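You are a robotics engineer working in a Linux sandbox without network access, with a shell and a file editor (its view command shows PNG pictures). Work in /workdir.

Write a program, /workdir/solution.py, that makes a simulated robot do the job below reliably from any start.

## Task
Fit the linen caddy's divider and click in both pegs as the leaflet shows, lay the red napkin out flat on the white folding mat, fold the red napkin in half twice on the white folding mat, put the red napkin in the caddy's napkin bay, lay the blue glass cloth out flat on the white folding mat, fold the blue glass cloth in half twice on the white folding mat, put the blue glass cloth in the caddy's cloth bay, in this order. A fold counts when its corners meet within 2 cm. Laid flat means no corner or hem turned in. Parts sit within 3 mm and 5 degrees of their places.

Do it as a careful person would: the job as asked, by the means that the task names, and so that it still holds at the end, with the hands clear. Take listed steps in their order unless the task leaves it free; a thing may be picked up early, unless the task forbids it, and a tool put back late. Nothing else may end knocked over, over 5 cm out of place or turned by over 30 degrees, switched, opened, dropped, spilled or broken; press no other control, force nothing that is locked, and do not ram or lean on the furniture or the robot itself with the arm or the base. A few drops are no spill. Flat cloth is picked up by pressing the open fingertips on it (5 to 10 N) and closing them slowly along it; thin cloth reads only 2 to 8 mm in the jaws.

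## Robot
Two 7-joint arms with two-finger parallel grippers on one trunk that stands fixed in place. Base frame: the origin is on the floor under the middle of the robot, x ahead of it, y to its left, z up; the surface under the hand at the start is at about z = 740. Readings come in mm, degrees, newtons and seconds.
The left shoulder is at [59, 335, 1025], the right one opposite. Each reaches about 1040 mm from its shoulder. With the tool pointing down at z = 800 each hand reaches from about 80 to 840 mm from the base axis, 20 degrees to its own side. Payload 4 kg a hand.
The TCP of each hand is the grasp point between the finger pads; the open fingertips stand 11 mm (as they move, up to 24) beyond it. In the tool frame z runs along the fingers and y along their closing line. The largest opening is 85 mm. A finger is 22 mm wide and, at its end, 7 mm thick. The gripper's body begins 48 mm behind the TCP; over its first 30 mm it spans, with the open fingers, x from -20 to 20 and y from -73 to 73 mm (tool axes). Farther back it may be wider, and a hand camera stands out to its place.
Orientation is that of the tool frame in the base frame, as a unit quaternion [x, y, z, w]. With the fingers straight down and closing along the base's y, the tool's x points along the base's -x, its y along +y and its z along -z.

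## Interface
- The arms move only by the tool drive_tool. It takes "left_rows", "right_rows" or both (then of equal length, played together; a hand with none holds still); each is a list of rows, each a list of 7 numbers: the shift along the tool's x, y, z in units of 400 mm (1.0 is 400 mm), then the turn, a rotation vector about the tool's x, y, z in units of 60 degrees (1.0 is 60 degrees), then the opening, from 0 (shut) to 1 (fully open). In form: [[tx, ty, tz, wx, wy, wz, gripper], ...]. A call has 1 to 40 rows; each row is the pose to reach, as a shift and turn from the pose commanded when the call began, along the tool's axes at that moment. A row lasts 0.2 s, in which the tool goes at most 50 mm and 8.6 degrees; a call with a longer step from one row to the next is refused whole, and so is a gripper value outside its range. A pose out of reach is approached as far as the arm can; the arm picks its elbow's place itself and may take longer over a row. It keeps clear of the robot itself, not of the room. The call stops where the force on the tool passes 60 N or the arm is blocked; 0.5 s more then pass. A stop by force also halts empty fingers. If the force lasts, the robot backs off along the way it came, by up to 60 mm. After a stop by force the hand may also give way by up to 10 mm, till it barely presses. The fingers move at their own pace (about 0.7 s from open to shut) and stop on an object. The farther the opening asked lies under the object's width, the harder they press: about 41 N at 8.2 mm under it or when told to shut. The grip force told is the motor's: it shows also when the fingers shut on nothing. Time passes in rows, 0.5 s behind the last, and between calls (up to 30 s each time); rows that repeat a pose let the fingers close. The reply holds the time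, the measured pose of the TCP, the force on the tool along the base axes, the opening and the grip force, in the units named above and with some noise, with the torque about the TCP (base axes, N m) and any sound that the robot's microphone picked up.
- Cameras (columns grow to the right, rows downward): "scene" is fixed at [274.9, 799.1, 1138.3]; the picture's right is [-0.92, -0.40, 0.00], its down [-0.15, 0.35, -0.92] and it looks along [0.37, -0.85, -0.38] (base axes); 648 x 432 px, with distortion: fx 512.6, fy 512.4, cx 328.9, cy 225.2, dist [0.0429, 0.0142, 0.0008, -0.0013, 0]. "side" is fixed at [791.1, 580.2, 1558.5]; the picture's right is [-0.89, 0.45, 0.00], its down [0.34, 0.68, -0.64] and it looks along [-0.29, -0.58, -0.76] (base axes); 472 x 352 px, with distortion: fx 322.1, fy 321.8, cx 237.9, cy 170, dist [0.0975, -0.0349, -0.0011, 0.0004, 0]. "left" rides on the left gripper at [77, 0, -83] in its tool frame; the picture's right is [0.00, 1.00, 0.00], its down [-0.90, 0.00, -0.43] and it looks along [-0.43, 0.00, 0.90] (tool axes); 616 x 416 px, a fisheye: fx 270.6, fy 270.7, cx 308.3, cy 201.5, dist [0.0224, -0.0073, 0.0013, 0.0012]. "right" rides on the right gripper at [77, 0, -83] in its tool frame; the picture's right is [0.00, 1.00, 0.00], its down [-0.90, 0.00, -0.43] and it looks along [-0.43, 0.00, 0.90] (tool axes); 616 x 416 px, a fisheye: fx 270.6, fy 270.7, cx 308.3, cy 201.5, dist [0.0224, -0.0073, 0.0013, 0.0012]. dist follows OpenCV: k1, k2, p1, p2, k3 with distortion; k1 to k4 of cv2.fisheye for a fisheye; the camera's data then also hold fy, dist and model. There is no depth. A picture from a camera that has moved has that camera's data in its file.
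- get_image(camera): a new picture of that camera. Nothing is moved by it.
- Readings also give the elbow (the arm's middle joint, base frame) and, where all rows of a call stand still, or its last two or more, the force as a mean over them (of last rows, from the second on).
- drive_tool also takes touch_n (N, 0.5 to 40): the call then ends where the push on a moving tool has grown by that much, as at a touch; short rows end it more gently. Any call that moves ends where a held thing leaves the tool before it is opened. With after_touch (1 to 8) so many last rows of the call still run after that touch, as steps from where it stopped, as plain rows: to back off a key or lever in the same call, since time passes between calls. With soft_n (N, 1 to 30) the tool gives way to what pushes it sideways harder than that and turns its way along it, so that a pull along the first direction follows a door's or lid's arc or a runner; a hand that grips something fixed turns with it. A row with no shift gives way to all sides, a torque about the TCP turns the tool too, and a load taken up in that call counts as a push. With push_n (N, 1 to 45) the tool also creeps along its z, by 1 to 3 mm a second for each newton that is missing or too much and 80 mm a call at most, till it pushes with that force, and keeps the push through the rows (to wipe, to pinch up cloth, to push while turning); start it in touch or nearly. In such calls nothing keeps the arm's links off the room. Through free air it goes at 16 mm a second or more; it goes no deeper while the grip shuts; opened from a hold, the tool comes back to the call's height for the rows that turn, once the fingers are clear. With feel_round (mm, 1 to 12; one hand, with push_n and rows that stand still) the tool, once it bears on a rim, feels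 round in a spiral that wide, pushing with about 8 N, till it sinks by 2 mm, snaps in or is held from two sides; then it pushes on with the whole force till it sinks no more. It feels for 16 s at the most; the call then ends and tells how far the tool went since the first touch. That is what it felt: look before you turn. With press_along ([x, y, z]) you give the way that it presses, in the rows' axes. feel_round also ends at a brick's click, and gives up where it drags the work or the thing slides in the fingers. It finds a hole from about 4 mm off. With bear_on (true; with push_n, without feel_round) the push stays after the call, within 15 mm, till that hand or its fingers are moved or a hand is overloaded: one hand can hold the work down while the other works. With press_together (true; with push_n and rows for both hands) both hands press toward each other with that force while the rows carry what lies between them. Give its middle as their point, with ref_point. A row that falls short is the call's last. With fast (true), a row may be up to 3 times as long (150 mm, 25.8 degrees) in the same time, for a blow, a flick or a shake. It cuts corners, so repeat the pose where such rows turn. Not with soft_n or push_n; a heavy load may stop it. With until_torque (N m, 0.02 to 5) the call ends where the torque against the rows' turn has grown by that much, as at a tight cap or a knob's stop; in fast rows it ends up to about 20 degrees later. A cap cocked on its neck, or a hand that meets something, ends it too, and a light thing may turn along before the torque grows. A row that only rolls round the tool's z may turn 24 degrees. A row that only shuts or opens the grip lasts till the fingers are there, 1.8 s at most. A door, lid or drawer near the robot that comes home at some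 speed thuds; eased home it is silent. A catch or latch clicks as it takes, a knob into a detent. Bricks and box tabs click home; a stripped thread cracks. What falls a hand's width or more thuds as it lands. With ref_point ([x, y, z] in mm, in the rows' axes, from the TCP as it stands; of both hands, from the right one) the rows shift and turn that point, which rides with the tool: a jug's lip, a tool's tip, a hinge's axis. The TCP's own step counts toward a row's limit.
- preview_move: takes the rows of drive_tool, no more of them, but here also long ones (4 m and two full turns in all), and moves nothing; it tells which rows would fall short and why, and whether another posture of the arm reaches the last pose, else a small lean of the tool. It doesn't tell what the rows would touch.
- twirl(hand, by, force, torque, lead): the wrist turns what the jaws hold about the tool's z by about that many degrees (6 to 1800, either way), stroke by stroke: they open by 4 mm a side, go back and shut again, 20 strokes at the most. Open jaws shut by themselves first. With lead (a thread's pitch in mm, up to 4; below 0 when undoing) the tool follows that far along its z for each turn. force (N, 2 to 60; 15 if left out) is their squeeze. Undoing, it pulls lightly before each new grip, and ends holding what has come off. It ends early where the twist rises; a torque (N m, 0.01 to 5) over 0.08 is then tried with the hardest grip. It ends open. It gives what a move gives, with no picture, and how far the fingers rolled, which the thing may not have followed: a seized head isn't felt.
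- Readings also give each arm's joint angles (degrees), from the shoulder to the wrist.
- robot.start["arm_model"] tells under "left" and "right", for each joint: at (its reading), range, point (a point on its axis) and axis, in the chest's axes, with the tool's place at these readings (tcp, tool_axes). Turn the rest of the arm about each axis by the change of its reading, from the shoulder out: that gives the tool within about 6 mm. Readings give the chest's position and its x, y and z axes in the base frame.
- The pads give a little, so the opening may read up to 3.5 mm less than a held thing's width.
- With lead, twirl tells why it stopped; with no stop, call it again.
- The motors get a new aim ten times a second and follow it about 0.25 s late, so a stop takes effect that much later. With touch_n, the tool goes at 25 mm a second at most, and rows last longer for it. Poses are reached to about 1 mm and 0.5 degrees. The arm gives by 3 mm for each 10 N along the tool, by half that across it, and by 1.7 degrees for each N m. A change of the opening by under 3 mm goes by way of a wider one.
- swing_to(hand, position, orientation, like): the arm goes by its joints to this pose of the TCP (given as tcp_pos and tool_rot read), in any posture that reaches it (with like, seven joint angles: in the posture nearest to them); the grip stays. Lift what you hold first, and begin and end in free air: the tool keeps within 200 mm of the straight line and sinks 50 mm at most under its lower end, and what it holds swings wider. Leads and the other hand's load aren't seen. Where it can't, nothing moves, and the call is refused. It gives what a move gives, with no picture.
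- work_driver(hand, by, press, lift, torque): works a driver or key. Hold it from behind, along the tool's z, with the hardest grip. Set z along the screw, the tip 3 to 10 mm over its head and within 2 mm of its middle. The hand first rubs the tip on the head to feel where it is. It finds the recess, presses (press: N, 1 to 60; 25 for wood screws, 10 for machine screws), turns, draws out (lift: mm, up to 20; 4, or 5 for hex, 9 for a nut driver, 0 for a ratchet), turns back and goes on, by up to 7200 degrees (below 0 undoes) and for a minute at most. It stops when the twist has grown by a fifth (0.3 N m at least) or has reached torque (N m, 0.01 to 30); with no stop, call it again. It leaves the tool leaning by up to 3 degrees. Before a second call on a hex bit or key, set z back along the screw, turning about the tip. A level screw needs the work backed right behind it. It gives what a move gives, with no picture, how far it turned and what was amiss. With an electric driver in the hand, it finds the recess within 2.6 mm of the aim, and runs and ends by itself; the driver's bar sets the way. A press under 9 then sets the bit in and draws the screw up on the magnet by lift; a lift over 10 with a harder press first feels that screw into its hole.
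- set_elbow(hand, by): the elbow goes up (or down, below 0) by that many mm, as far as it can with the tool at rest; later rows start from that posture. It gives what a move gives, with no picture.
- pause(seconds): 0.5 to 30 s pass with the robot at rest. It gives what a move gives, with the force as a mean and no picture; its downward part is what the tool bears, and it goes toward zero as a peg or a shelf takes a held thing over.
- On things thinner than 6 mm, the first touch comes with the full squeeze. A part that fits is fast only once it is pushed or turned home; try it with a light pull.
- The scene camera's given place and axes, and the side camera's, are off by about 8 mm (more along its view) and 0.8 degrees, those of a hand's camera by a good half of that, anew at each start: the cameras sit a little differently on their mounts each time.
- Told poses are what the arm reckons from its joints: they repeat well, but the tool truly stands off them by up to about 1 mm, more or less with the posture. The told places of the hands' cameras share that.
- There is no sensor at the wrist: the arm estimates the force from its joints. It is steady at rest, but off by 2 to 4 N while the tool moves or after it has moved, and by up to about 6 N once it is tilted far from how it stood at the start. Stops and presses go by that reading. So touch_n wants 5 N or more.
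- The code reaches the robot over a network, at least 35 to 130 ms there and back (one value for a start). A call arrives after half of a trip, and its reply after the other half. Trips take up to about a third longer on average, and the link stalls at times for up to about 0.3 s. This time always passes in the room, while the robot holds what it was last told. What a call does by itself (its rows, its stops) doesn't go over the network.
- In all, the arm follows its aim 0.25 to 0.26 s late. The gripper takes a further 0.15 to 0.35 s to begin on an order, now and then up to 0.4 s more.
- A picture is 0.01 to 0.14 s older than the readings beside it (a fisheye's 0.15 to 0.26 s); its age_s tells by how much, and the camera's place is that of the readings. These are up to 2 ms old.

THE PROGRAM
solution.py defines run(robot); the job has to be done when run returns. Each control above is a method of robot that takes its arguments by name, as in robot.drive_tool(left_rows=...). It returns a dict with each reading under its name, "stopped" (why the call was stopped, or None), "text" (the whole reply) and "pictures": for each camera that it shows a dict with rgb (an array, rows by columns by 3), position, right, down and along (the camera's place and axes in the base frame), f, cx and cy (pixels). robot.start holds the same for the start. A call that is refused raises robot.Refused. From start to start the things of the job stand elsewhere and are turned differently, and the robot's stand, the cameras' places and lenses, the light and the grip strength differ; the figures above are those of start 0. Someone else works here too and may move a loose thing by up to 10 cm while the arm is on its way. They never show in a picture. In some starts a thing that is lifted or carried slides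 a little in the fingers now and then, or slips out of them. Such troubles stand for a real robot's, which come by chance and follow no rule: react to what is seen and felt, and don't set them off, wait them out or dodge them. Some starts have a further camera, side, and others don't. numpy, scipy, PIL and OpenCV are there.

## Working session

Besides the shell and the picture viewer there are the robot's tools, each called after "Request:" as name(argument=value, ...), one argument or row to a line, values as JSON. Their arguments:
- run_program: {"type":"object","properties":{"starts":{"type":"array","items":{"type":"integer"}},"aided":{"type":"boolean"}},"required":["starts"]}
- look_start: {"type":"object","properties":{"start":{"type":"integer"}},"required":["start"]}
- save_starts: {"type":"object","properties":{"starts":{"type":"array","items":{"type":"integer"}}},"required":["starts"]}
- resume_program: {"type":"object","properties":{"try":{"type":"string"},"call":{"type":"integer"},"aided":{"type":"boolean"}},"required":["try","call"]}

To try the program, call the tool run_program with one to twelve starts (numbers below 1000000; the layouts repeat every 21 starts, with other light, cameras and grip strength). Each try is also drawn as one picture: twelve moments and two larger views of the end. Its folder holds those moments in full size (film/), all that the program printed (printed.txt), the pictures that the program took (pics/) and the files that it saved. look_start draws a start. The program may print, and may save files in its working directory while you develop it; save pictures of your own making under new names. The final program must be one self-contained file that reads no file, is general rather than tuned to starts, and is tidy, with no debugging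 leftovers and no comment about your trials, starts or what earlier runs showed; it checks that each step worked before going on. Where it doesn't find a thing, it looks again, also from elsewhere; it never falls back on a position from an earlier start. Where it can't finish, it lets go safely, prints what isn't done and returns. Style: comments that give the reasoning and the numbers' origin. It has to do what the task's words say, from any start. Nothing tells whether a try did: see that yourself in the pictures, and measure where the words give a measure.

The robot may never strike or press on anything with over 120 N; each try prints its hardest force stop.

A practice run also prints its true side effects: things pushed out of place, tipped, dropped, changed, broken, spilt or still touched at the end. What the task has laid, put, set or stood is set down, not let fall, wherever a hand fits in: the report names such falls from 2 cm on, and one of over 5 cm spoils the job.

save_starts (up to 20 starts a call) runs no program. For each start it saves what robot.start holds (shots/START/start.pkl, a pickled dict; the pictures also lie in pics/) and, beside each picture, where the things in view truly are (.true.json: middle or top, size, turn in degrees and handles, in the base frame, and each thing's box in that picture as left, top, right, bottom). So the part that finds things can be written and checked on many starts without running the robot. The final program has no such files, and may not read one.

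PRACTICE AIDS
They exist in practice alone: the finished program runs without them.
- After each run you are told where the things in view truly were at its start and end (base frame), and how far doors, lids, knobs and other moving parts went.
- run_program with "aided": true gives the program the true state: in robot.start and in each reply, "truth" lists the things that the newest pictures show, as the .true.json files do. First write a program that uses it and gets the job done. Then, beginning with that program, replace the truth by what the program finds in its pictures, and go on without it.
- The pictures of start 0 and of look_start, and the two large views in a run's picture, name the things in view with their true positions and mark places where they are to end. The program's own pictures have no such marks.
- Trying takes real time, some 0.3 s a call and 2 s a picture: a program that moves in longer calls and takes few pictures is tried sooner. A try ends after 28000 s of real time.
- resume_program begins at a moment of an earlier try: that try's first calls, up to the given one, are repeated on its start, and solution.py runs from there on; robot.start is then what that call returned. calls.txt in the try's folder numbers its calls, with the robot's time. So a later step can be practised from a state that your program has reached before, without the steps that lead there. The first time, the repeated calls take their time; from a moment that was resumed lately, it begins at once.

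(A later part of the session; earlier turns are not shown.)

```bash
cd /workdir; cat src/30_eyes.py src/40_find.py src/50_bench.py
```

```text
# ---------------------------------------------------------------- pictures

TABLE = 740.0  # height of the work surface, as the robot's description gives it


def camera_axes(cam):
    return np.array([cam['right'], cam['down'], cam['along']], float).T


def remounted(cam, error):
    """A picture's camera after a shift (mm) and a turn (degrees) in its own axes."""
    axes = camera_axes(cam)
    turned = axes @ Rotation.from_rotvec(np.radians(error[3:])).as_matrix()
    return dict(cam, position=cam['position'] + axes @ error[:3],
                right=turned[:, 0], down=turned[:, 1], along=turned[:, 2])


def free_pixels(cam, place, axes, opening):
    """The pixels of a hand's picture that lie inside the lens circle and show no gripper."""
    rows, columns = np.indices(cam['rgb'].shape[:2])
    free = (np.hypot(columns - cam['cx'], rows - cam['cy']) < 1.08 * cam['f']).astype(np.uint8)
    # Cross-sections (half width, inner y, outer y, z) of a finger and of the body, 2 mm too large.
    gap, tip = opening / 2, 26 - 13 * (opening / Robot.FULL) ** 3
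    pad = [(13, gap - 2, gap + 10, tip), (14, gap - 2, gap + 12, tip - 40)]
    links = [(19, gap - 4, gap + 24, tip - 40), (20, 0, 48 + gap / 2, -62)]
    body = [(39, 0, 48, -62), (42, 0, 76, -85)]
    for side in (1, -1):
        for part in (pad, links, body):
            ends = np.array([[(x, side * y, z) for x in (-half, half) for y in np.linspace(inner, outer, 5)]
                             for half, inner, outer, z in part])
            points = np.concatenate([ends[0] + (ends[1] - ends[0]) * s for s in np.linspace(0, 1, 5)])
            cv2.fillConvexPoly(free, cv2.convexHull(project(cam, points @ axes.T + place).astype(np.int32)), 0)
    return free


class TopView:
    """A picture redrawn as seen from straight above, true to scale on the level z."""

    def __init__(self, cam, centre, half, z, scale=1.0):
        self.cam, self.scale, self.z = cam, scale, z
        self.origin = np.array(centre[:2], float) - half
        steps = np.arange(0, 2 * half, scale)
        self.grid = np.stack(np.meshgrid(self.origin[0] + steps, self.origin[1] + steps, [z], indexing='ij'), -1)[:, :, 0]
        pixels = project(cam, self.grid).astype(np.float32)
        self.rgb = cv2.remap(cam['rgb'], pixels, None, cv2.INTER_LINEAR)
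        self.seen = cv2.remap(cam['free'], pixels, None, cv2.INTER_NEAREST) > 0

    def points(self, cells):
        """Base-frame points of cells given as OpenCV gives them (column, row)."""
        flat = self.origin + np.asarray(cells, float)[..., ::-1] * self.scale
        return np.concatenate([flat, np.full_like(flat[..., :1], self.z)], -1)

    def sample(self, values, points):
        cells = (np.asarray(points, float)[..., :2] - self.origin) / self.scale
        return ndimage.map_coordinates(values.astype(np.float32), np.moveaxis(cells, -1, 0), order=1, mode='nearest')


def mount_error(pictures, centre):
    """How a hand camera sits off its told place, from pictures of one scene out of several poses.

    The rays to a feature from two poses must meet."""
    sift, found = cv2.SIFT_create(contrastThreshold=0.012), []
    for cam in pictures:
        view = TopView(cam, centre, 450, TABLE + 10, 1.2)
        marks, looks = sift.detectAndCompute(cv2.cvtColor(view.rgb, cv2.COLOR_RGB2GRAY),
                                             ndimage.binary_erosion(view.seen, iterations=8).astype(np.uint8))
        if len(marks) > 1:
            found.append((cam, view.points([mark.pt for mark in marks]), looks))
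    pairs = []
    for (one, here, looks), (other, there, others) in itertools.combinations(found, 2):
        # Things on the table are under 60 mm high, so a true match is never far off in the top view.
        nearby = (np.linalg.norm(here[:, None] - there, axis=2) < 45).astype(np.uint8)
        matches = [m[0] for m in cv2.BFMatcher().knnMatch(looks, others, k=2, mask=nearby)
                   if len(m) == 2 and m[0].distance < min(0.75 * m[1].distance, 250)]
        if matches:
            pairs.append((one, project(one, here[[m.queryIdx for m in matches]]),
                          other, project(other, there[[m.trainIdx for m in matches]])))

    def misses(error):
        """By how many pixels each pair of rays fails to meet."""
        out = [np.zeros(0)]
        for one, here, other, there in pairs:
            one, other = remounted(one, error), remounted(other, error)
            a, b, base = rays(one, here), rays(other, there), unit(other['position'] - one['position'])
            out.append(one['f'] * np.cross(a, b) @ base / np.sqrt((np.cross(base, a) ** 2 + np.cross(base, b) ** 2).sum(1)))
        return np.concatenate(out)

    usual = np.array([4, 4, 7, 0.4, 0.4, 0.4])  # the description's figures for a hand camera
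    error = np.zeros(6)
    for limit in (10, 4, 2, 1.2):
        good = np.abs(misses(error)) < limit
        error = optimize.least_squares(lambda e: np.r_[misses(e)[good] / 0.4, e / usual], error, loss='soft_l1').x
    return error


def shaded(cam, tint):
    """Add maps that run from 0 to 1 for the colours of the job; they are NaN where nothing is seen.

    They rest on colour ratios, which shadows leave alone. Against the mat's white, log(r/g) and
    log(b/g) are about (0.17, -0.25) for wood, (0.8, 0) for the red things and (-0.4, 0.4) for the
    blue ones; the divider is neutral and half as bright as the mat."""
    rgb = cv2.GaussianBlur(cam['rgb'].astype(np.float32), (0, 0), 0.7) / tint + 6
    r, b = np.log(rgb[..., 0] / rgb[..., 1]), np.log(rgb[..., 2] / rgb[..., 1])
    light = rgb.max(2)
    neutral = np.clip(1.3 - np.hypot(r, b) / 0.2, 0, 1)
    sample = (cam['free'] > 0) & (neutral > 0.8) & (cam['rgb'].max(2) < 245)
    light /= max(np.percentile(light[sample], 80) if sample.any() else 0, np.median(light[cam['free'] > 0]))
    maps = {'red': (r + np.minimum(b, 0)) / 0.45, 'blue': np.minimum(2 * b, b - r) / 0.45, 'light': light / 2,
            'white': np.minimum(neutral, (light - 0.3) / 0.25),
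            'grey': np.minimum(neutral, np.minimum((0.75 - light) / 0.2, (light - 0.1) / 0.1))}
    return dict(cam, **{name: np.where(cam['free'] > 0, np.clip(values, 0, 1), np.nan).astype(np.float32)
                        for name, values in maps.items()})


def shown(cam, name, points):
    """One of the maps of shaded() at points of the base frame."""
    return ndimage.map_coordinates(cam[name], np.moveaxis(project(cam, points)[..., ::-1], -1, 0), order=1, cval=np.nan)


class Eyes:
    """The hand cameras, corrected for how they sit on their mounts and for their colour casts."""

    def __init__(self, bot):
        self.bot = bot
        self.error = {h: np.zeros(6) for h in HANDS}
        self.tint = {h: np.ones(3, np.float32) for h in HANDS}
        self.album = {h: [self.noted(h, bot.state['pictures'][h])] if h in bot.state['pictures'] else [] for h in HANDS}

    def noted(self, hand, cam):
        cam = {key: np.array(value) if isinstance(value, list) else value for key, value in cam.items()}
        return dict(cam, hand=hand, gripper=(self.bot.place(hand), self.bot.axes(hand), self.bot.opening(hand)))

    def masked(self, cam):
        return dict(cam, free=free_pixels(remounted(cam, self.error[cam['hand']]), *cam['gripper']))

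    def corrected(self, cam):
        return shaded(remounted(self.masked(cam), self.error[cam['hand']]), self.tint[cam['hand']])

    def learn_mount(self, hand, centre):
        self.error[hand] = mount_error([self.masked(cam) for cam in self.album[hand]], centre)
        print('mount', hand, self.error[hand].round(2))  #DEV

    def learn_tint(self, hand, mat):
        """The mat is white, so its colour in the pictures is the camera's cast."""
        points = mat + grid(np.arange(-120, 121, 12), np.arange(-120, 121, 12), 0)
        colours = []
        for cam in map(self.corrected, self.album[hand]):
            columns, rows = project(cam, points[shown(cam, 'white', points) > 0.3]).astype(int).T
            colours.append(cam['rgb'][rows, columns])
        colours = np.concatenate(colours)
        if len(colours) > 50:
            tint = np.median(colours / colours.mean(1, keepdims=True), 0)
            self.tint[hand] = tint.astype(np.float32)

    def look(self, hand, learn=None):
        """A new picture. With `learn` (the place looked at) it also serves to refine the mount."""
        cam = self.noted(hand, self.bot.picture(hand))
        if learn is not None and len(self.album[hand]) < 8:
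            self.album[hand].append(cam)
            self.learn_mount(hand, learn)
        return self.corrected(cam)

    def view(self, hand, target, height, yaws=None, back=0.0, learn=False):
        """Go where the target can be seen, and look. Two rows of rest outlast the picture's age."""
        self.bot.travel({hand: self.bot.viewing(hand, target, height, yaws, back)}, rest=2)
        return self.look(hand, target if learn else None)


# ---------------------------------------------------------------- finding rigid things
# A pose is (x, y, z, yaw, pitch, roll). All sizes were measured on the things themselves.

MAT_TOP = TABLE + 2
MAT_HALF = np.array([172.0, 175.0])
CADDY_FLOOR, CADDY_RIM = TABLE + 4, TABLE + 40
SOCKET_ALONG, SOCKET_ASIDE = 100.0, 110.7  # from the middle of the divider's slot
BAY_ALONG = 98.0
HOLDER_TOP = TABLE + 14
DIVIDER_OUTLINE = [(-94, -25), (94, -25), (94, 11), (30, 25), (-30, 25), (-94, 11)]
PEG_CIRCLES = np.array([(14, 11), (9, 11), (-6, 9), (-14, 4)], float)  # height and radius: cap, body, stem
PEG_LYING = 82.0  # on the rims of its cap and body a peg lies 8 degrees off level


def pose_axes(poses):
    return Rotation.from_euler('ZYX', np.asarray(poses)[..., 3:], degrees=True).as_matrix()


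def slab(outline, thickness, spacing):
    """A flat shape in its x-z plane, as a function from eye points to its silhouette and outward ways."""
    corners = np.insert(np.array(outline, float), 1, 0, axis=1)
    edges = np.roll(corners, -1, 0) - corners
    counts = np.ceil(np.linalg.norm(edges, axis=1) / spacing).astype(int)
    points = np.concatenate([c + e * (np.arange(n)[:, None] + 0.5) / n for c, e, n in zip(corners, edges, counts)])
    along = np.repeat(unit(edges), counts, 0)
    normal = np.array([0.0, 1.0, 0.0])

    def silhouette(eyes):
        outward = unit(np.cross(along, eyes[:, None] - points)) * -np.sign(eyes[:, None, 1:2])
        return points + np.sign(outward[..., 1:2]) * normal * thickness / 2, outward
    return silhouette


def peg_silhouette(eyes):
    """Like a slab's function: the peg's outermost point for each of 20 ways across the line of sight."""
    side = unit(np.cross(eyes, UP + 1e-6))[:, None]
    angles = (np.arange(20)[:, None] + 0.5) * np.pi / 10
    outward = np.cos(angles) * side + np.sin(angles) * np.cross(unit(eyes)[:, None], side)
    level = outward * [1, 1, 0]
    circle = PEG_CIRCLES[(np.stack([outward[..., 2], np.linalg.norm(level, axis=2)], -1) @ PEG_CIRCLES.T).argmax(2)]
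    return circle[..., :1] * UP + circle[..., 1:] * unit(level), outward


MAT_SHAPE = slab(MAT_HALF * [(-1, -1), (1, -1), (1, 1), (-1, 1)], 0, 30)
DIVIDER_SHAPE = slab(DIVIDER_OUTLINE, 4, 12)


def contrast(shape, pictures, colour, poses, gap):
    """For each pose, how much more of a colour lies `gap` mm inside the silhouette than outside it."""
    poses = np.atleast_2d(poses)
    axes, steps = pose_axes(poses), []
    for cam in pictures:
        points, outward = shape(np.einsum('hij,hi->hj', axes, cam['position'] - poses[:, :3]))
        inner, outer = (shown(cam, colour, poses[:, None, :3] + (points + s * outward) @ axes.transpose(0, 2, 1))
                        for s in (-gap, gap))
        steps.append(inner - outer)
    steps = np.concatenate(steps, 1)
    # A silhouette that is mostly hidden or out of view must not pass as a good one.
    return np.nansum(steps, 1) / np.maximum(np.isfinite(steps).sum(1), 0.7 * steps.shape[1] / len(pictures) ** 0.5)


def fitted(shape, pictures, colour, seeds, spread, keep=1):
    """The pose of best contrast and that contrast, by an ever narrower random search from the best seeds."""
    seeds, rng, fits = np.array(seeds, float), np.random.default_rng(0), []
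    scores = np.concatenate([contrast(shape, pictures, colour, part, 6)
                             for part in np.array_split(seeds, len(seeds) // 4000 + 1)])
    for pose in seeds[np.argsort(-scores)[:keep]]:
        width = np.array(spread, float)
        for gap in np.geomspace(6, 1.5, 12):
            trials = pose + width * rng.standard_normal((160, 6))
            best = trials[np.argsort(-contrast(shape, pictures, colour, trials, gap))[:16]]
            pose, width = best.mean(0), 0.65 * best.std(0) + 0.35 * width
        fits.append((pose, contrast(shape, pictures, colour, pose, 2.5)[0]))
    return max(fits, key=lambda fit: fit[1])


def find_mat(pictures):
    seeds = grid(np.arange(300, 760, 10), np.arange(-350, 200, 10), MAT_TOP, np.arange(-24, 25, 6), 0, 90)
    pose, score = fitted(MAT_SHAPE, pictures, 'white', seeds, (6, 6, 0, 3, 0, 0), keep=3)
    print('mat', pose.round(1), round(score, 2))  #DEV
    return pose if score > 0.3 else None


def spots(cam, colour, centre, half, z, radius, hollow):
    """Places where a round patch of a colour (`hollow`: one with a dark hole) shows on a level, best first."""
    places = TopView(cam, centre, half, z, 1.0).grid
    values, light = np.nan_to_num(shown(cam, colour, places)), np.nan_to_num(shown(cam, 'light', places))

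    def ring(image, inner, outer):
        distance = np.hypot(*np.indices((51, 51)) - 25)
        weights = (np.clip(outer - distance + 0.5, 0, 1) - np.clip(inner - distance + 0.5, 0, 1) * (inner > 0)).astype(np.float32)
        return cv2.filter2D(image, -1, weights / weights.sum())
    if hollow:
        score = ring(values, radius + 2, radius + 5) ** 2 * (1 - ring(light, 0, radius) / (ring(light, radius, radius + 4) + 0.01))
    else:
        score = ring(values, 0, radius) - ring(values, radius + 8, radius + 14)
    found = []
    for row, column in np.argwhere((score == ndimage.maximum_filter(score, 21)) & (score > 0.2))[:200]:
        weights = np.clip(score - 0.8 * score[row, column], 0, None)[max(row - 5, 0):row + 6, max(column - 5, 0):column + 6]
        near = places[max(row - 5, 0):row + 6, max(column - 5, 0):column + 6]
        found.append((float(score[row, column]), np.tensordot(weights / weights.sum(), near, 2)))
    return sorted(found, key=lambda spot: -spot[0])[:12]


class Caddy:
    """The caddy's frame, from its red and blue socket. x runs from red to blue, y toward the sockets."""

    def __init__(self, red, blue):
        self.x = unit(at(blue - red, 0))
        self.y = np.cross(UP, self.x)
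        self.middle = at((red + blue) / 2 - SOCKET_ASIDE * self.y, CADDY_FLOOR)

    def socket(self, colour):
        return at(self.middle + SOCKET_ASIDE * self.y + self.x * SOCKET_ALONG * (1 if colour == 'blue' else -1), CADDY_RIM)

    def bay(self, colour):
        """Napkins go beside the red socket and cloths beside the blue one, as the floor's lettering says."""
        return self.middle + self.x * BAY_ALONG * (1 if colour == 'blue' else -1)

    def local(self, points):
        return (np.asarray(points) - self.middle) @ np.array([self.x, self.y, UP]).T

    def obstacles(self):
        corners = [self.middle + 194.5 * a * self.x + 97.5 * b * self.y for a, b in ((-1, -1), (1, -1), (1, 1), (-1, 1))]
        return [(corners[k - 1], corners[k], 2, CADDY_RIM) for k in range(4)] + [
            (self.middle - 94 * self.y, self.middle + 94 * self.y, 3, CADDY_FLOOR + 50)] + [
            (self.socket(colour), self.socket(colour), 15, CADDY_RIM) for colour in ('red', 'blue')]


def find_caddy(pictures, centre, half, pegged=()):
    """The best red and blue pair at the sockets' spacing. Open sockets show a hole, pegged ones a cap."""
    pairs = []
    for cam in pictures:
        found = [spots(cam, colour, centre, half, *((CADDY_RIM + 12, 11, False) if colour in pegged else (CADDY_RIM, 4.5, True)))
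                 for colour in ('red', 'blue')]
        for (one, red), (other, blue) in itertools.product(*found):
            miss = abs(np.linalg.norm((blue - red)[:2]) - 2 * SOCKET_ALONG)
            if miss < (12 if pegged else 6):
                pairs.append((min(one, other) - miss / 50, red, blue))
    if not pairs:
        return None
    score, red, blue = max(pairs, key=lambda pair: pair[0])
    print('sockets', round(score, 2), red.round(1), blue.round(1), len(pairs))  #DEV
    return Caddy(red, blue)


def find_divider(pictures, centre, half):
    """The divider standing on its holder, somewhere around a point."""
    steps = np.arange(-half, half + 1, 7)
    seeds = grid(centre[0] + steps, centre[1] + steps, HOLDER_TOP + 25, np.arange(58, 123, 8), 0, 0)
    pose, score = fitted(DIVIDER_SHAPE, pictures, 'grey', seeds, (5, 5, 0, 4, 0, 0), keep=4)
    print('divider', pose.round(1), round(score, 2))  #DEV
    return pose if score > 0.3 else None


def fit_peg(pictures, colour, point, floor=MAT_TOP - 1):
    """A peg near a point: on its stem, on its cap or on its side. Standing wins a near tie."""
    rise = 3.0 if len(pictures) > 1 else 0.0
    fits = [fitted(peg_silhouette, pictures, colour, grid(point[0] + np.arange(-12, 13, 4), point[1] + np.arange(-12, 13, 4),
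                                                          floor + height, yaws, pitch, 0), (3, 3, rise, swing, 0, 0), keep)
            for height, pitch, yaws, swing, keep in ((14, 0, 0, 0, 1), (14, 180, 0, 0, 1),
                                                     (9.7, PEG_LYING, np.arange(0, 360, 30), 15, 3))]
    print('  peg', colour, [(f[0][:5].round().tolist(), round(f[1], 2)) for f in fits])  #DEV
    return max(fits, key=lambda fit: fit[1] + 0.03 * (fit[0][4] == 0))


def find_peg(pictures, colour, centre, half, caddy):
    """The loose peg of a colour. Print, sockets and cloth don't keep a peg's silhouette from all sides."""
    def crowded(place):
        around = place + np.array([radius * heading(a) for radius in (30, 40) for a in range(0, 360, 15)])
        return np.median([np.mean(shown(cam, colour, around) > 0.5) for cam in pictures
                          if shown(cam, colour, place[None])[0] > 0.5] or [1]) > 0.15

    places = []
    for _, place in sorted((spot for cam in pictures for spot in spots(cam, colour, centre, half, TABLE + 17, 9, False)),
                           key=lambda spot: -spot[0]):
        if all(np.linalg.norm((place - other)[:2]) > 22 for other in places + [caddy.socket(colour)]) and not crowded(place):
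            places.append(place)
    fits = [fit_peg(pictures, colour, place) for place in places[:4]]
    pose, score = max(fits, key=lambda fit: fit[1], default=(None, 0))
    return pose if score > 0.45 else None


# ---------------------------------------------------------------- the workplace

class Bench:
    """The robot, its cameras and what is known of the table."""

    def __init__(self, robot):
        self.bot = Robot(robot)
        self.eyes = Eyes(self.bot)
        self.mat = None  # the middle of its top
        self.mat_axes = None
        self.caddy = None
        self.pegged = []  # the colours of the pegs that are in
        self.holder = []  # as obstacles
        self.overview = []

    def survey(self):
        """Look over the table from three sides with each hand: it shows the things and calibrates the cameras."""
        bot, eyes = self.bot, self.eyes
        posts = {'left': np.array([480.0, 200, 1010]), 'right': np.array([480.0, -230, 1010])}
        for hand in HANDS:
            # The arms may start wound up; a swing brings each into the elbow-up posture.
            if not bot.swing(hand, posts[hand], tool(0, 15)):
                bot.travel({hand: (posts[hand], tool(0, 15), None)})
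        for yaw, lean in ((80, 40), (-80, 40), (0, 15)):
            bot.go({h: [(posts[h], tool(yaw, lean), bot.FULL)] for h in HANDS}, rest=2)
            for hand in HANDS:
                eyes.album[hand].append(eyes.noted(hand, bot.picture(hand)))
        for hand in HANDS:
            eyes.learn_mount(hand, posts[hand])
        taken = eyes.album['left'][-3:] + eyes.album['right'][-3:]
        mat = find_mat([eyes.corrected(cam) for cam in taken[1:4] + taken[5:]])
        if mat is None:
            raise Setback('the mat is not to be seen')
        self.mat, self.mat_axes = mat[:3], turn(UP, mat[3])
        for hand in HANDS:
            eyes.learn_tint(hand, self.mat)
        self.overview = [eyes.corrected(cam) for cam in taken]
        self.caddy = find_caddy(self.overview, self.mat + [0, 200, 0], 450)
        if self.caddy is None:
            self.search_caddy()

    def alone(self, hand):
        """Park the other hand."""
        other = HANDS[hand == 'left']
        if np.linalg.norm(self.bot.place(other) - self.bot.parked(other)[0]) > 20:
            self.bot.travel({other: self.bot.parked(other)})

    def search_caddy(self):
        self.alone('left')
        for along, aside in ((0, 380), (200, 380), (-120, 380), (0, 200)):
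            target = self.mat + [along, aside, 0]
            self.caddy = find_caddy([self.eyes.view('left', target, 330)], target, 350, self.pegged)
            if self.caddy:
                return
        raise Setback("the caddy's sockets are not to be seen")

    def measure_caddy(self):
        """Look straight down on the sockets. Returns the picture."""
        for _ in range(2):
            target = (self.caddy.socket('red') + self.caddy.socket('blue')) / 2
            cam = self.eyes.view('left', target, 220, yaws=bearing(self.caddy.x) + np.array([90, -90]), learn=True)
            found = find_caddy([cam], target, 250, self.pegged)
            if found:
                self.caddy = found
                return cam
            self.search_caddy()
        raise Setback("the caddy's sockets are not to be seen")

    def obstacles(self):
        return self.caddy.obstacles() + self.holder

    def on_mat(self, x, y, z=MAT_TOP):
        return at(self.mat + self.mat_axes @ [x, y, 0], z)

    def floor(self, point):
        """The height of what a thing at this place lies on."""
        if np.all(np.abs(self.caddy.local(point)[:2]) < [194, 97]):
            return CADDY_FLOOR
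        return MAT_TOP if np.all(np.abs((point - self.mat) @ self.mat_axes)[:2] < MAT_HALF) else TABLE
```

```bash
cd /workdir; cat src/60_parts.py src/70_outline.py
```

```text
# ---------------------------------------------------------------- divider

def locate_divider(bench):
    """The divider's pose from close by."""
    eyes = bench.eyes
    rough = find_divider(bench.overview, bench.on_mat(230, 0), 160)
    if rough is None:
        raise Setback('the divider is not to be seen')
    cam = eyes.view('right', rough[:3], 190, yaws=[rough[3] - 90], back=120, learn=True)
    pose = find_divider([cam], rough, 110)
    if pose is None:
        raise Setback('the divider is not where it was')
    return pose


def take_divider(bench, pose):
    """Grip the standing divider by the middle of its arch. Returns its pose in the tool frame."""
    bot, arm, caddy = bench.bot, bench.bot.arm['right'], bench.caddy

    def hand_at(middle, yaw, lean, pitch=0):
        # The fingers reach 20 mm down the plate, whose top is 25 mm above its middle.
        axes = turn(heading(yaw), -pitch) @ tool(yaw, lean)
        return middle + 5 * UP - TIP * axes[:, 2], axes

    def merit(lean, pitch):
        seat = caddy.middle + 25 * UP
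        slack = min(arm.slack(*hand_at(middle + rise * UP, yaw, lean, p)) for rise in (0, 55)
                    for middle, yaw, p in ((pose[:3], pose[3], pitch), (seat, bearing(caddy.y), 0)))
        return min(slack, 5) - 0.02 * abs(lean - 15) - 0.6 * pitch

    # Leaning along the plate is free. Pitching rocks the holder, so it is only for a far-off divider.
    lean, pitch = max(itertools.product(range(0, 46, 5), range(13)), key=lambda option: merit(*option))
    print('divider lean', lean, 'pitch', pitch)  #DEV
    place, axes = hand_at(pose[:3], pose[3], lean, pitch)
    bot.travel({'right': (place + 45 * UP, axes, 30)}, rest=2)
    found, score = fitted(DIVIDER_SHAPE, [bench.eyes.look('right')], 'grey', [pose], (3, 0, 0, 1, 0, 0))
    print('hover', found.round(1), round(score, 2))  #DEV
    if score < 0.25:
        raise Setback('the divider is not where it was')
    bot.go({'right': [(place, axes, 30)] * 2 + [(place, axes, 0)]}, step=25, rest=3)
    if not 2 < bot.opening('right') < 7:
        raise Setback('the fingers missed the divider')
    bot.move('right', place + 30 * UP, step=12)
    upright = hand_at(pose[:3], pose[3], lean)
    return upright[1].T @ (pose[:3] - upright[0]), upright[1].T @ pose_axes(pose)


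def insert_divider(bench, hand, offset, turned):
    """Lower the held divider into the slot; `offset` and `turned` are its pose in the tool frame."""
    bot = bench.bot

    def hand_at(height):
        caddy = bench.caddy
        axes = np.array([caddy.y, -caddy.x, UP]).T @ turned.T
        return caddy.middle + (25 + height) * UP - axes @ offset, axes

    # The rim is 36 mm over the floor; 18 mm more clear it even if the plate has turned in the fingers.
    place, axes = hand_at(54)
    bot.go({hand: [(at(bot.place(hand), place[2]), None, None), (place, axes, None)]}, step=35, rest=2)
    seen = find_caddy([bench.eyes.look(hand, learn=bench.caddy.middle)], bench.caddy.middle, 300)
    if seen:
        # This hand's own view is the better one across the slot, the view from above along it.
        shift = bench.caddy.local(seen.middle)
        print('slot shift', shift.round(1))  #DEV
        if abs(shift[1]) < 6:
            seen.middle -= 0.7 * shift[1] * seen.y
        bench.caddy = seen
    bot.move(hand, *hand_at(42), step=20, rest=1)
    seat = hand_at(0)[0]
    for _ in range(3):
        bot.move(hand, at(bot.place(hand), seat[2] - 4), step=5, touch_n=10)
        print('divider down to', (bot.place(hand) - seat).round(1))  #DEV
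        if bot.place(hand)[2] < seat[2] + 4:
            break
        bot.push(hand, 12, feel_round=4)
        print('divider felt to', (bot.place(hand) - seat).round(1), bot.state['stopped'])  #DEV
        if bot.place(hand)[2] < seat[2] + 4:
            break
    bot.move(hand, opening=25, rest=1)
    bot.move(hand, bot.place(hand) + 50 * UP)


def fit_divider(bench):
    bench.alone('left')
    bench.measure_caddy()
    bench.alone('right')
    pose = locate_divider(bench)
    along, behind = heading(pose[3]), heading(pose[3] - 90)
    bench.holder = [(pose[:3] - 17 * behind - 75 * along, pose[:3] - 17 * behind + 75 * along, 35, HOLDER_TOP),
                    (pose[:3] - 78 * along, pose[:3] + 78 * along, 12, HOLDER_TOP + 14)]
    insert_divider(bench, 'right', *take_divider(bench, pose))


# ---------------------------------------------------------------- pegs

PEG_SEAT = CADDY_RIM + 17.5  # height of the middle of a seated peg's cap


def peg_grip(bench, pose, socket, obstacles):
    """The hand, its pose on the peg's cap, and its axes at the socket with the peg upright."""
    axis = pose_axes(pose)[:, 2]
    cap, floor = pose[:3] + 11.5 * axis, bench.floor(pose[:3])
    # The fingers close across the peg's axis, so a turn about the closing line stands it up.
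    ways = [(yaw, 0) for yaw in range(0, 360, 15)] if pose[4] == 0 else [
        (bearing(-axis), pose[4]), (bearing(axis), -pose[4])]
    options = []
    for hand, arm in bench.bot.arm.items():
        def merit(place, yaw, lean):
            aside = abs(wrap(yaw - bearing(arm.outward(place))))
            slack = min(arm.slack(place + rise * UP, tool(yaw, lean)) for rise in (0, 55))
            return min(slack, 20) - 0.03 * aside - 0.05 * abs(lean - 15) - 0.3 * max(0, -lean - 30, lean - 40)

        ends = {}
        for (yaw, tilt), lean in itertools.product(ways, range(-45, 56, 5)):
            axes, last = tool(yaw, lean), lean - tilt
            if not -45 <= last <= 55:
                continue
            # The cap sits 10 mm up the pads, unless that would put a finger's corner into the table.
            tips = cap + 10.5 * axes[:, 2]
            place = at(tips, max(tips[2], floor + 2 + 11 * abs(axes[2, 0]))) - TIP * axes[:, 2]
            if last not in ends:
                ends[last] = max((merit(at(socket, PEG_SEAT) - 13 * tool(y, last)[:, 2], y, last), y) for y in range(0, 360, 20))
            score = merit(place, yaw, lean) + ends[last][0]
            options.append((score, hand, place, axes, tool(ends[last][1], last)))
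    options.sort(key=lambda option: -option[0])
    return max(options[:150], key=lambda o: o[0] + 3 * min(clearance(o[2], o[3], 38, obstacles), 6))[1:]


def locate_peg(bench, colour):
    """The peg's pose from close by, and the hand that looked."""
    centre = bench.on_mat(100, 50)
    pose = find_peg(bench.overview, colour, centre, 450, bench.caddy)
    searches = [('right', 200, -100), ('left', 250, 120), ('right', -50, -100), ('left', 30, 330)]
    while True:
        if pose is not None:
            hand = peg_grip(bench, pose, bench.caddy.socket(colour), [])[0]
            bench.alone(hand)
            way = bearing(bench.bot.arm[hand].outward(pose[:3]))
            pictures = [bench.eyes.view(hand, pose[:3], 190, yaws=way + side * np.array([35, 20, 50, 80]), back=70) for side in (1, -1)]
            pose = find_peg(pictures, colour, pose, 130, bench.caddy)
            if pose is not None:
                return pose
        if not searches:
            raise Setback('the %s peg is not to be seen' % colour)
        hand, x, y = searches.pop(0)
        bench.alone(hand)
        pose = find_peg([bench.eyes.view(hand, bench.on_mat(x, y), 300)], colour, bench.on_mat(x, y), 300, bench.caddy)


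def press_peg(bench, hand, cap):
    """Press a peg home and square with the shut fingertips. Returns the height of its top."""
    bot = bench.bot
    place, axes = bot.arm[hand].easy(at(cap, PEG_SEAT + 2.5), yaw_and_lean(bot.axes(hand))[0], TIP)
    # Of leaning fingertips only the lower edge touches.
    edge = TIP * axes[:, 2] - np.clip(axes[2, 0] / 0.1, -1, 1) * 11 * axes[:, 0]
    place = at(cap, PEG_SEAT + 2.5) - edge
    bot.go({hand: [(bot.place(hand) + 35 * UP, None, None), (place + 25 * UP, axes, 0), (place + 12 * UP, axes, 0)]}, rest=2)
    bot.move(hand, place - 8 * UP, step=4, touch_n=18)
    height = (bot.place(hand) + edge)[2]
    bot.move(hand, place + 30 * UP)
    return height


def fit_peg_home(bench, colour):
    bot = bench.bot
    bench.alone('left')
    bench.measure_caddy()
    pose = locate_peg(bench, colour)
    print('PEG', colour, pose.round(1))  #DEV
    socket = bench.caddy.socket(colour)
    hand, place, axes, last = peg_grip(bench, pose, socket, bench.obstacles())
    print(hand, 'pick', yaw_and_lean(axes), 'end', yaw_and_lean(last))  #DEV
    bench.alone(hand)
    offset = axes.T @ (pose[:3] + 11.5 * pose_axes(pose)[:, 2] - place)
    bot.travel({hand: (place + 45 * UP, axes, 38)})
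    bot.go({hand: [(place, axes, 38)] * 2 + [(place, axes, 0)]}, step=25, rest=3)
    if not 16 < bot.opening(hand) < 25:
        raise Setback('the fingers missed the %s peg' % colour)
    seat = at(socket, PEG_SEAT) - last @ offset
    # 45 mm over its seat the stem clears the divider and the other peg.
    bot.go({hand: [(at(place, seat[2] + 45), None, None), (seat + 45 * UP, last, None), (seat + 12 * UP, last, None)]},
           step=35, rest=2)
    probe(bench, colour, 'above')  #DEV
    reply = bot.push(hand, 20, feel_round=5)
    print('peg', (bot.place(hand) - seat).round(1), reply.get('heard'), reply['stopped'])  #DEV
    cap = bot.place(hand) + bot.axes(hand) @ offset
    bot.move(hand, opening=38, rest=1)
    probe(bench, colour, 'released')  #DEV
    print('pressed', press_peg(bench, hand, cap), bot.state.get('heard'))  #DEV
    probe(bench, colour, 'pressed')  #DEV
    bench.pegged.append(colour)


# ---------------------------------------------------------------- seeing cloth

CLOTH_SIDES = {'red': np.array([290.0, 290.0]), 'blue': np.array([263.0, 303.0])}  # measured lying flat

Vertex = collections.namedtuple('Vertex', 'index point inward angle')


class Outline:
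    """A cloth's outline from above: points 2 mm apart, counter-clockwise."""

    def __init__(self, rim, whole):
        self.whole = whole
        flat = rim[:, :2].astype(np.float32)
        if cv2.contourArea(flat, oriented=True) < 0:
            rim = rim[::-1]
        run = np.r_[0, np.cumsum(length(np.diff(rim, axis=0, append=rim[:1])))]
        self.rim = np.stack([np.interp(np.arange(0, run[-1], 2), run[:-1], values, period=run[-1]) for values in rim.T], -1)
        self.area = cv2.contourArea(flat)
        box = cv2.boxPoints(cv2.minAreaRect(flat))
        self.box = np.insert(box if cv2.contourArea(box, oriented=True) > 0 else box[::-1], 2, rim[0, 2], axis=1).astype(float)
        self.middle = self.box.mean(0)

    def vertices(self):
        """The convex bends of the outline, judged over 24 mm each way."""
        before, after = (np.roll(self.rim, shift, 0) - self.rim for shift in (12, -12))
        angles = np.where(np.cross(after, before)[:, 2] > 0, angle(before, after), 180)
        return [Vertex(k, self.rim[k], unit(unit(before[k]) + unit(after[k])), angles[k])
                for k in np.flatnonzero((angles == ndimage.minimum_filter1d(angles, 21, mode='wrap')) & (angles < 150))]

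    def stretch(self, first, last):
        return np.roll(self.rim, -first, 0)[:(last - first) % len(self.rim) + 1]

    def waviness(self, first, last):
        """How far the outline between two of its points strays from the straight line."""
        part = self.stretch(first, last)
        return length(np.cross(part - part[0], unit(part[-1] - part[0]))).max()

    def quadrangle(self):
        """The corners where lines through the middles of its four sides meet, and how far from each the cloth ends."""
        ends = [int(length(self.rim - corner).argmin()) for corner in self.box]
        lines = []
        for k in range(4):
            part = self.stretch(ends[k - 1], ends[k])
            part = part[len(part) // 8:len(part) - len(part) // 8, :2] if len(part) > 8 else self.box[[k - 1, k], :2]
            dx, dy, x, y = cv2.fitLine(part.astype(np.float32), cv2.DIST_HUBER, 2, 0.01, 0.01).ravel()
            lines.append((dy, -dx, dx * y - dy * x))
        meets = np.cross(lines, np.roll(lines, -1, 0))
        corners = np.c_[meets[:, :2] / (meets[:, 2:] + 1e-9), self.box[:, 2]]
        return corners, np.array([length(self.rim - corner).min() for corner in corners])


def outline_in(cam, colour, centre, allowed, z=MAT_TOP + 2):
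    """The largest patch of a colour where `allowed` holds, or None if it is too small for a cloth."""
    view = TopView(cam, centre, 330, z)
    patch = ((np.nan_to_num(shown(cam, colour, view.grid)) > 0.5) & allowed(view.grid)).astype(np.uint8)
    # The glass cloth's white stripes are 6 mm wide.
    patch = cv2.morphologyEx(patch, cv2.MORPH_CLOSE, cv2.getStructuringElement(cv2.MORPH_ELLIPSE, (13, 13)))
    patch = cv2.morphologyEx(patch, cv2.MORPH_OPEN, np.ones((3, 3)))
    rim = max(cv2.findContours(patch, cv2.RETR_EXTERNAL, cv2.CHAIN_APPROX_NONE)[0], key=cv2.contourArea, default=None)
    if rim is None or cv2.contourArea(rim) < 4000:
        return None
    columns, rows = rim[:, 0].T
    whole = ndimage.binary_erosion(view.seen, iterations=4)[rows, columns].all()
    return Outline(ndimage.gaussian_filter1d(view.points(rim[:, 0]), 1.5, axis=0, mode='wrap'), whole)


def see_cloth(bench, colour, around):
    """The cloth's outline from straight above. It is sought around a point first, then all over the table."""
    bot = bench.bot

    def on_table(points):
        # The floor tiles, which are red too, show beyond the table's edge, 25 mm before the mat.
        x, y, _ = np.moveaxis((points - bench.mat) @ bench.mat_axes, -1, 0)
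        return (x > -MAT_HALF[0] - 22) & (x < 330) & (bench.caddy.local(points)[..., 1] < 95)

    for target in [around] + [bench.on_mat(x, y) for x, y in ((0, -350), (0, 0), (30, 290), (50, -620))]:
        for _ in range(3):
            hand = 'right' if target[1] < 130 else 'left'
            other = HANDS[hand == 'left']
            bot.travel({hand: bot.viewing(hand, target, 370), other: bot.parked(other)}, rest=2)
            cam = bench.eyes.look(hand)
            outline = outline_in(cam, colour, target, on_table)
            sketch(bench, colour, cam, outline, target)  #DEV
            if outline is None:
                break
            if outline.whole and length((outline.middle - target)[:2]) < 130:
                return outline
            target = outline.middle
        else:
            return outline
    raise Setback('the %s cloth is not to be seen' % colour)
```

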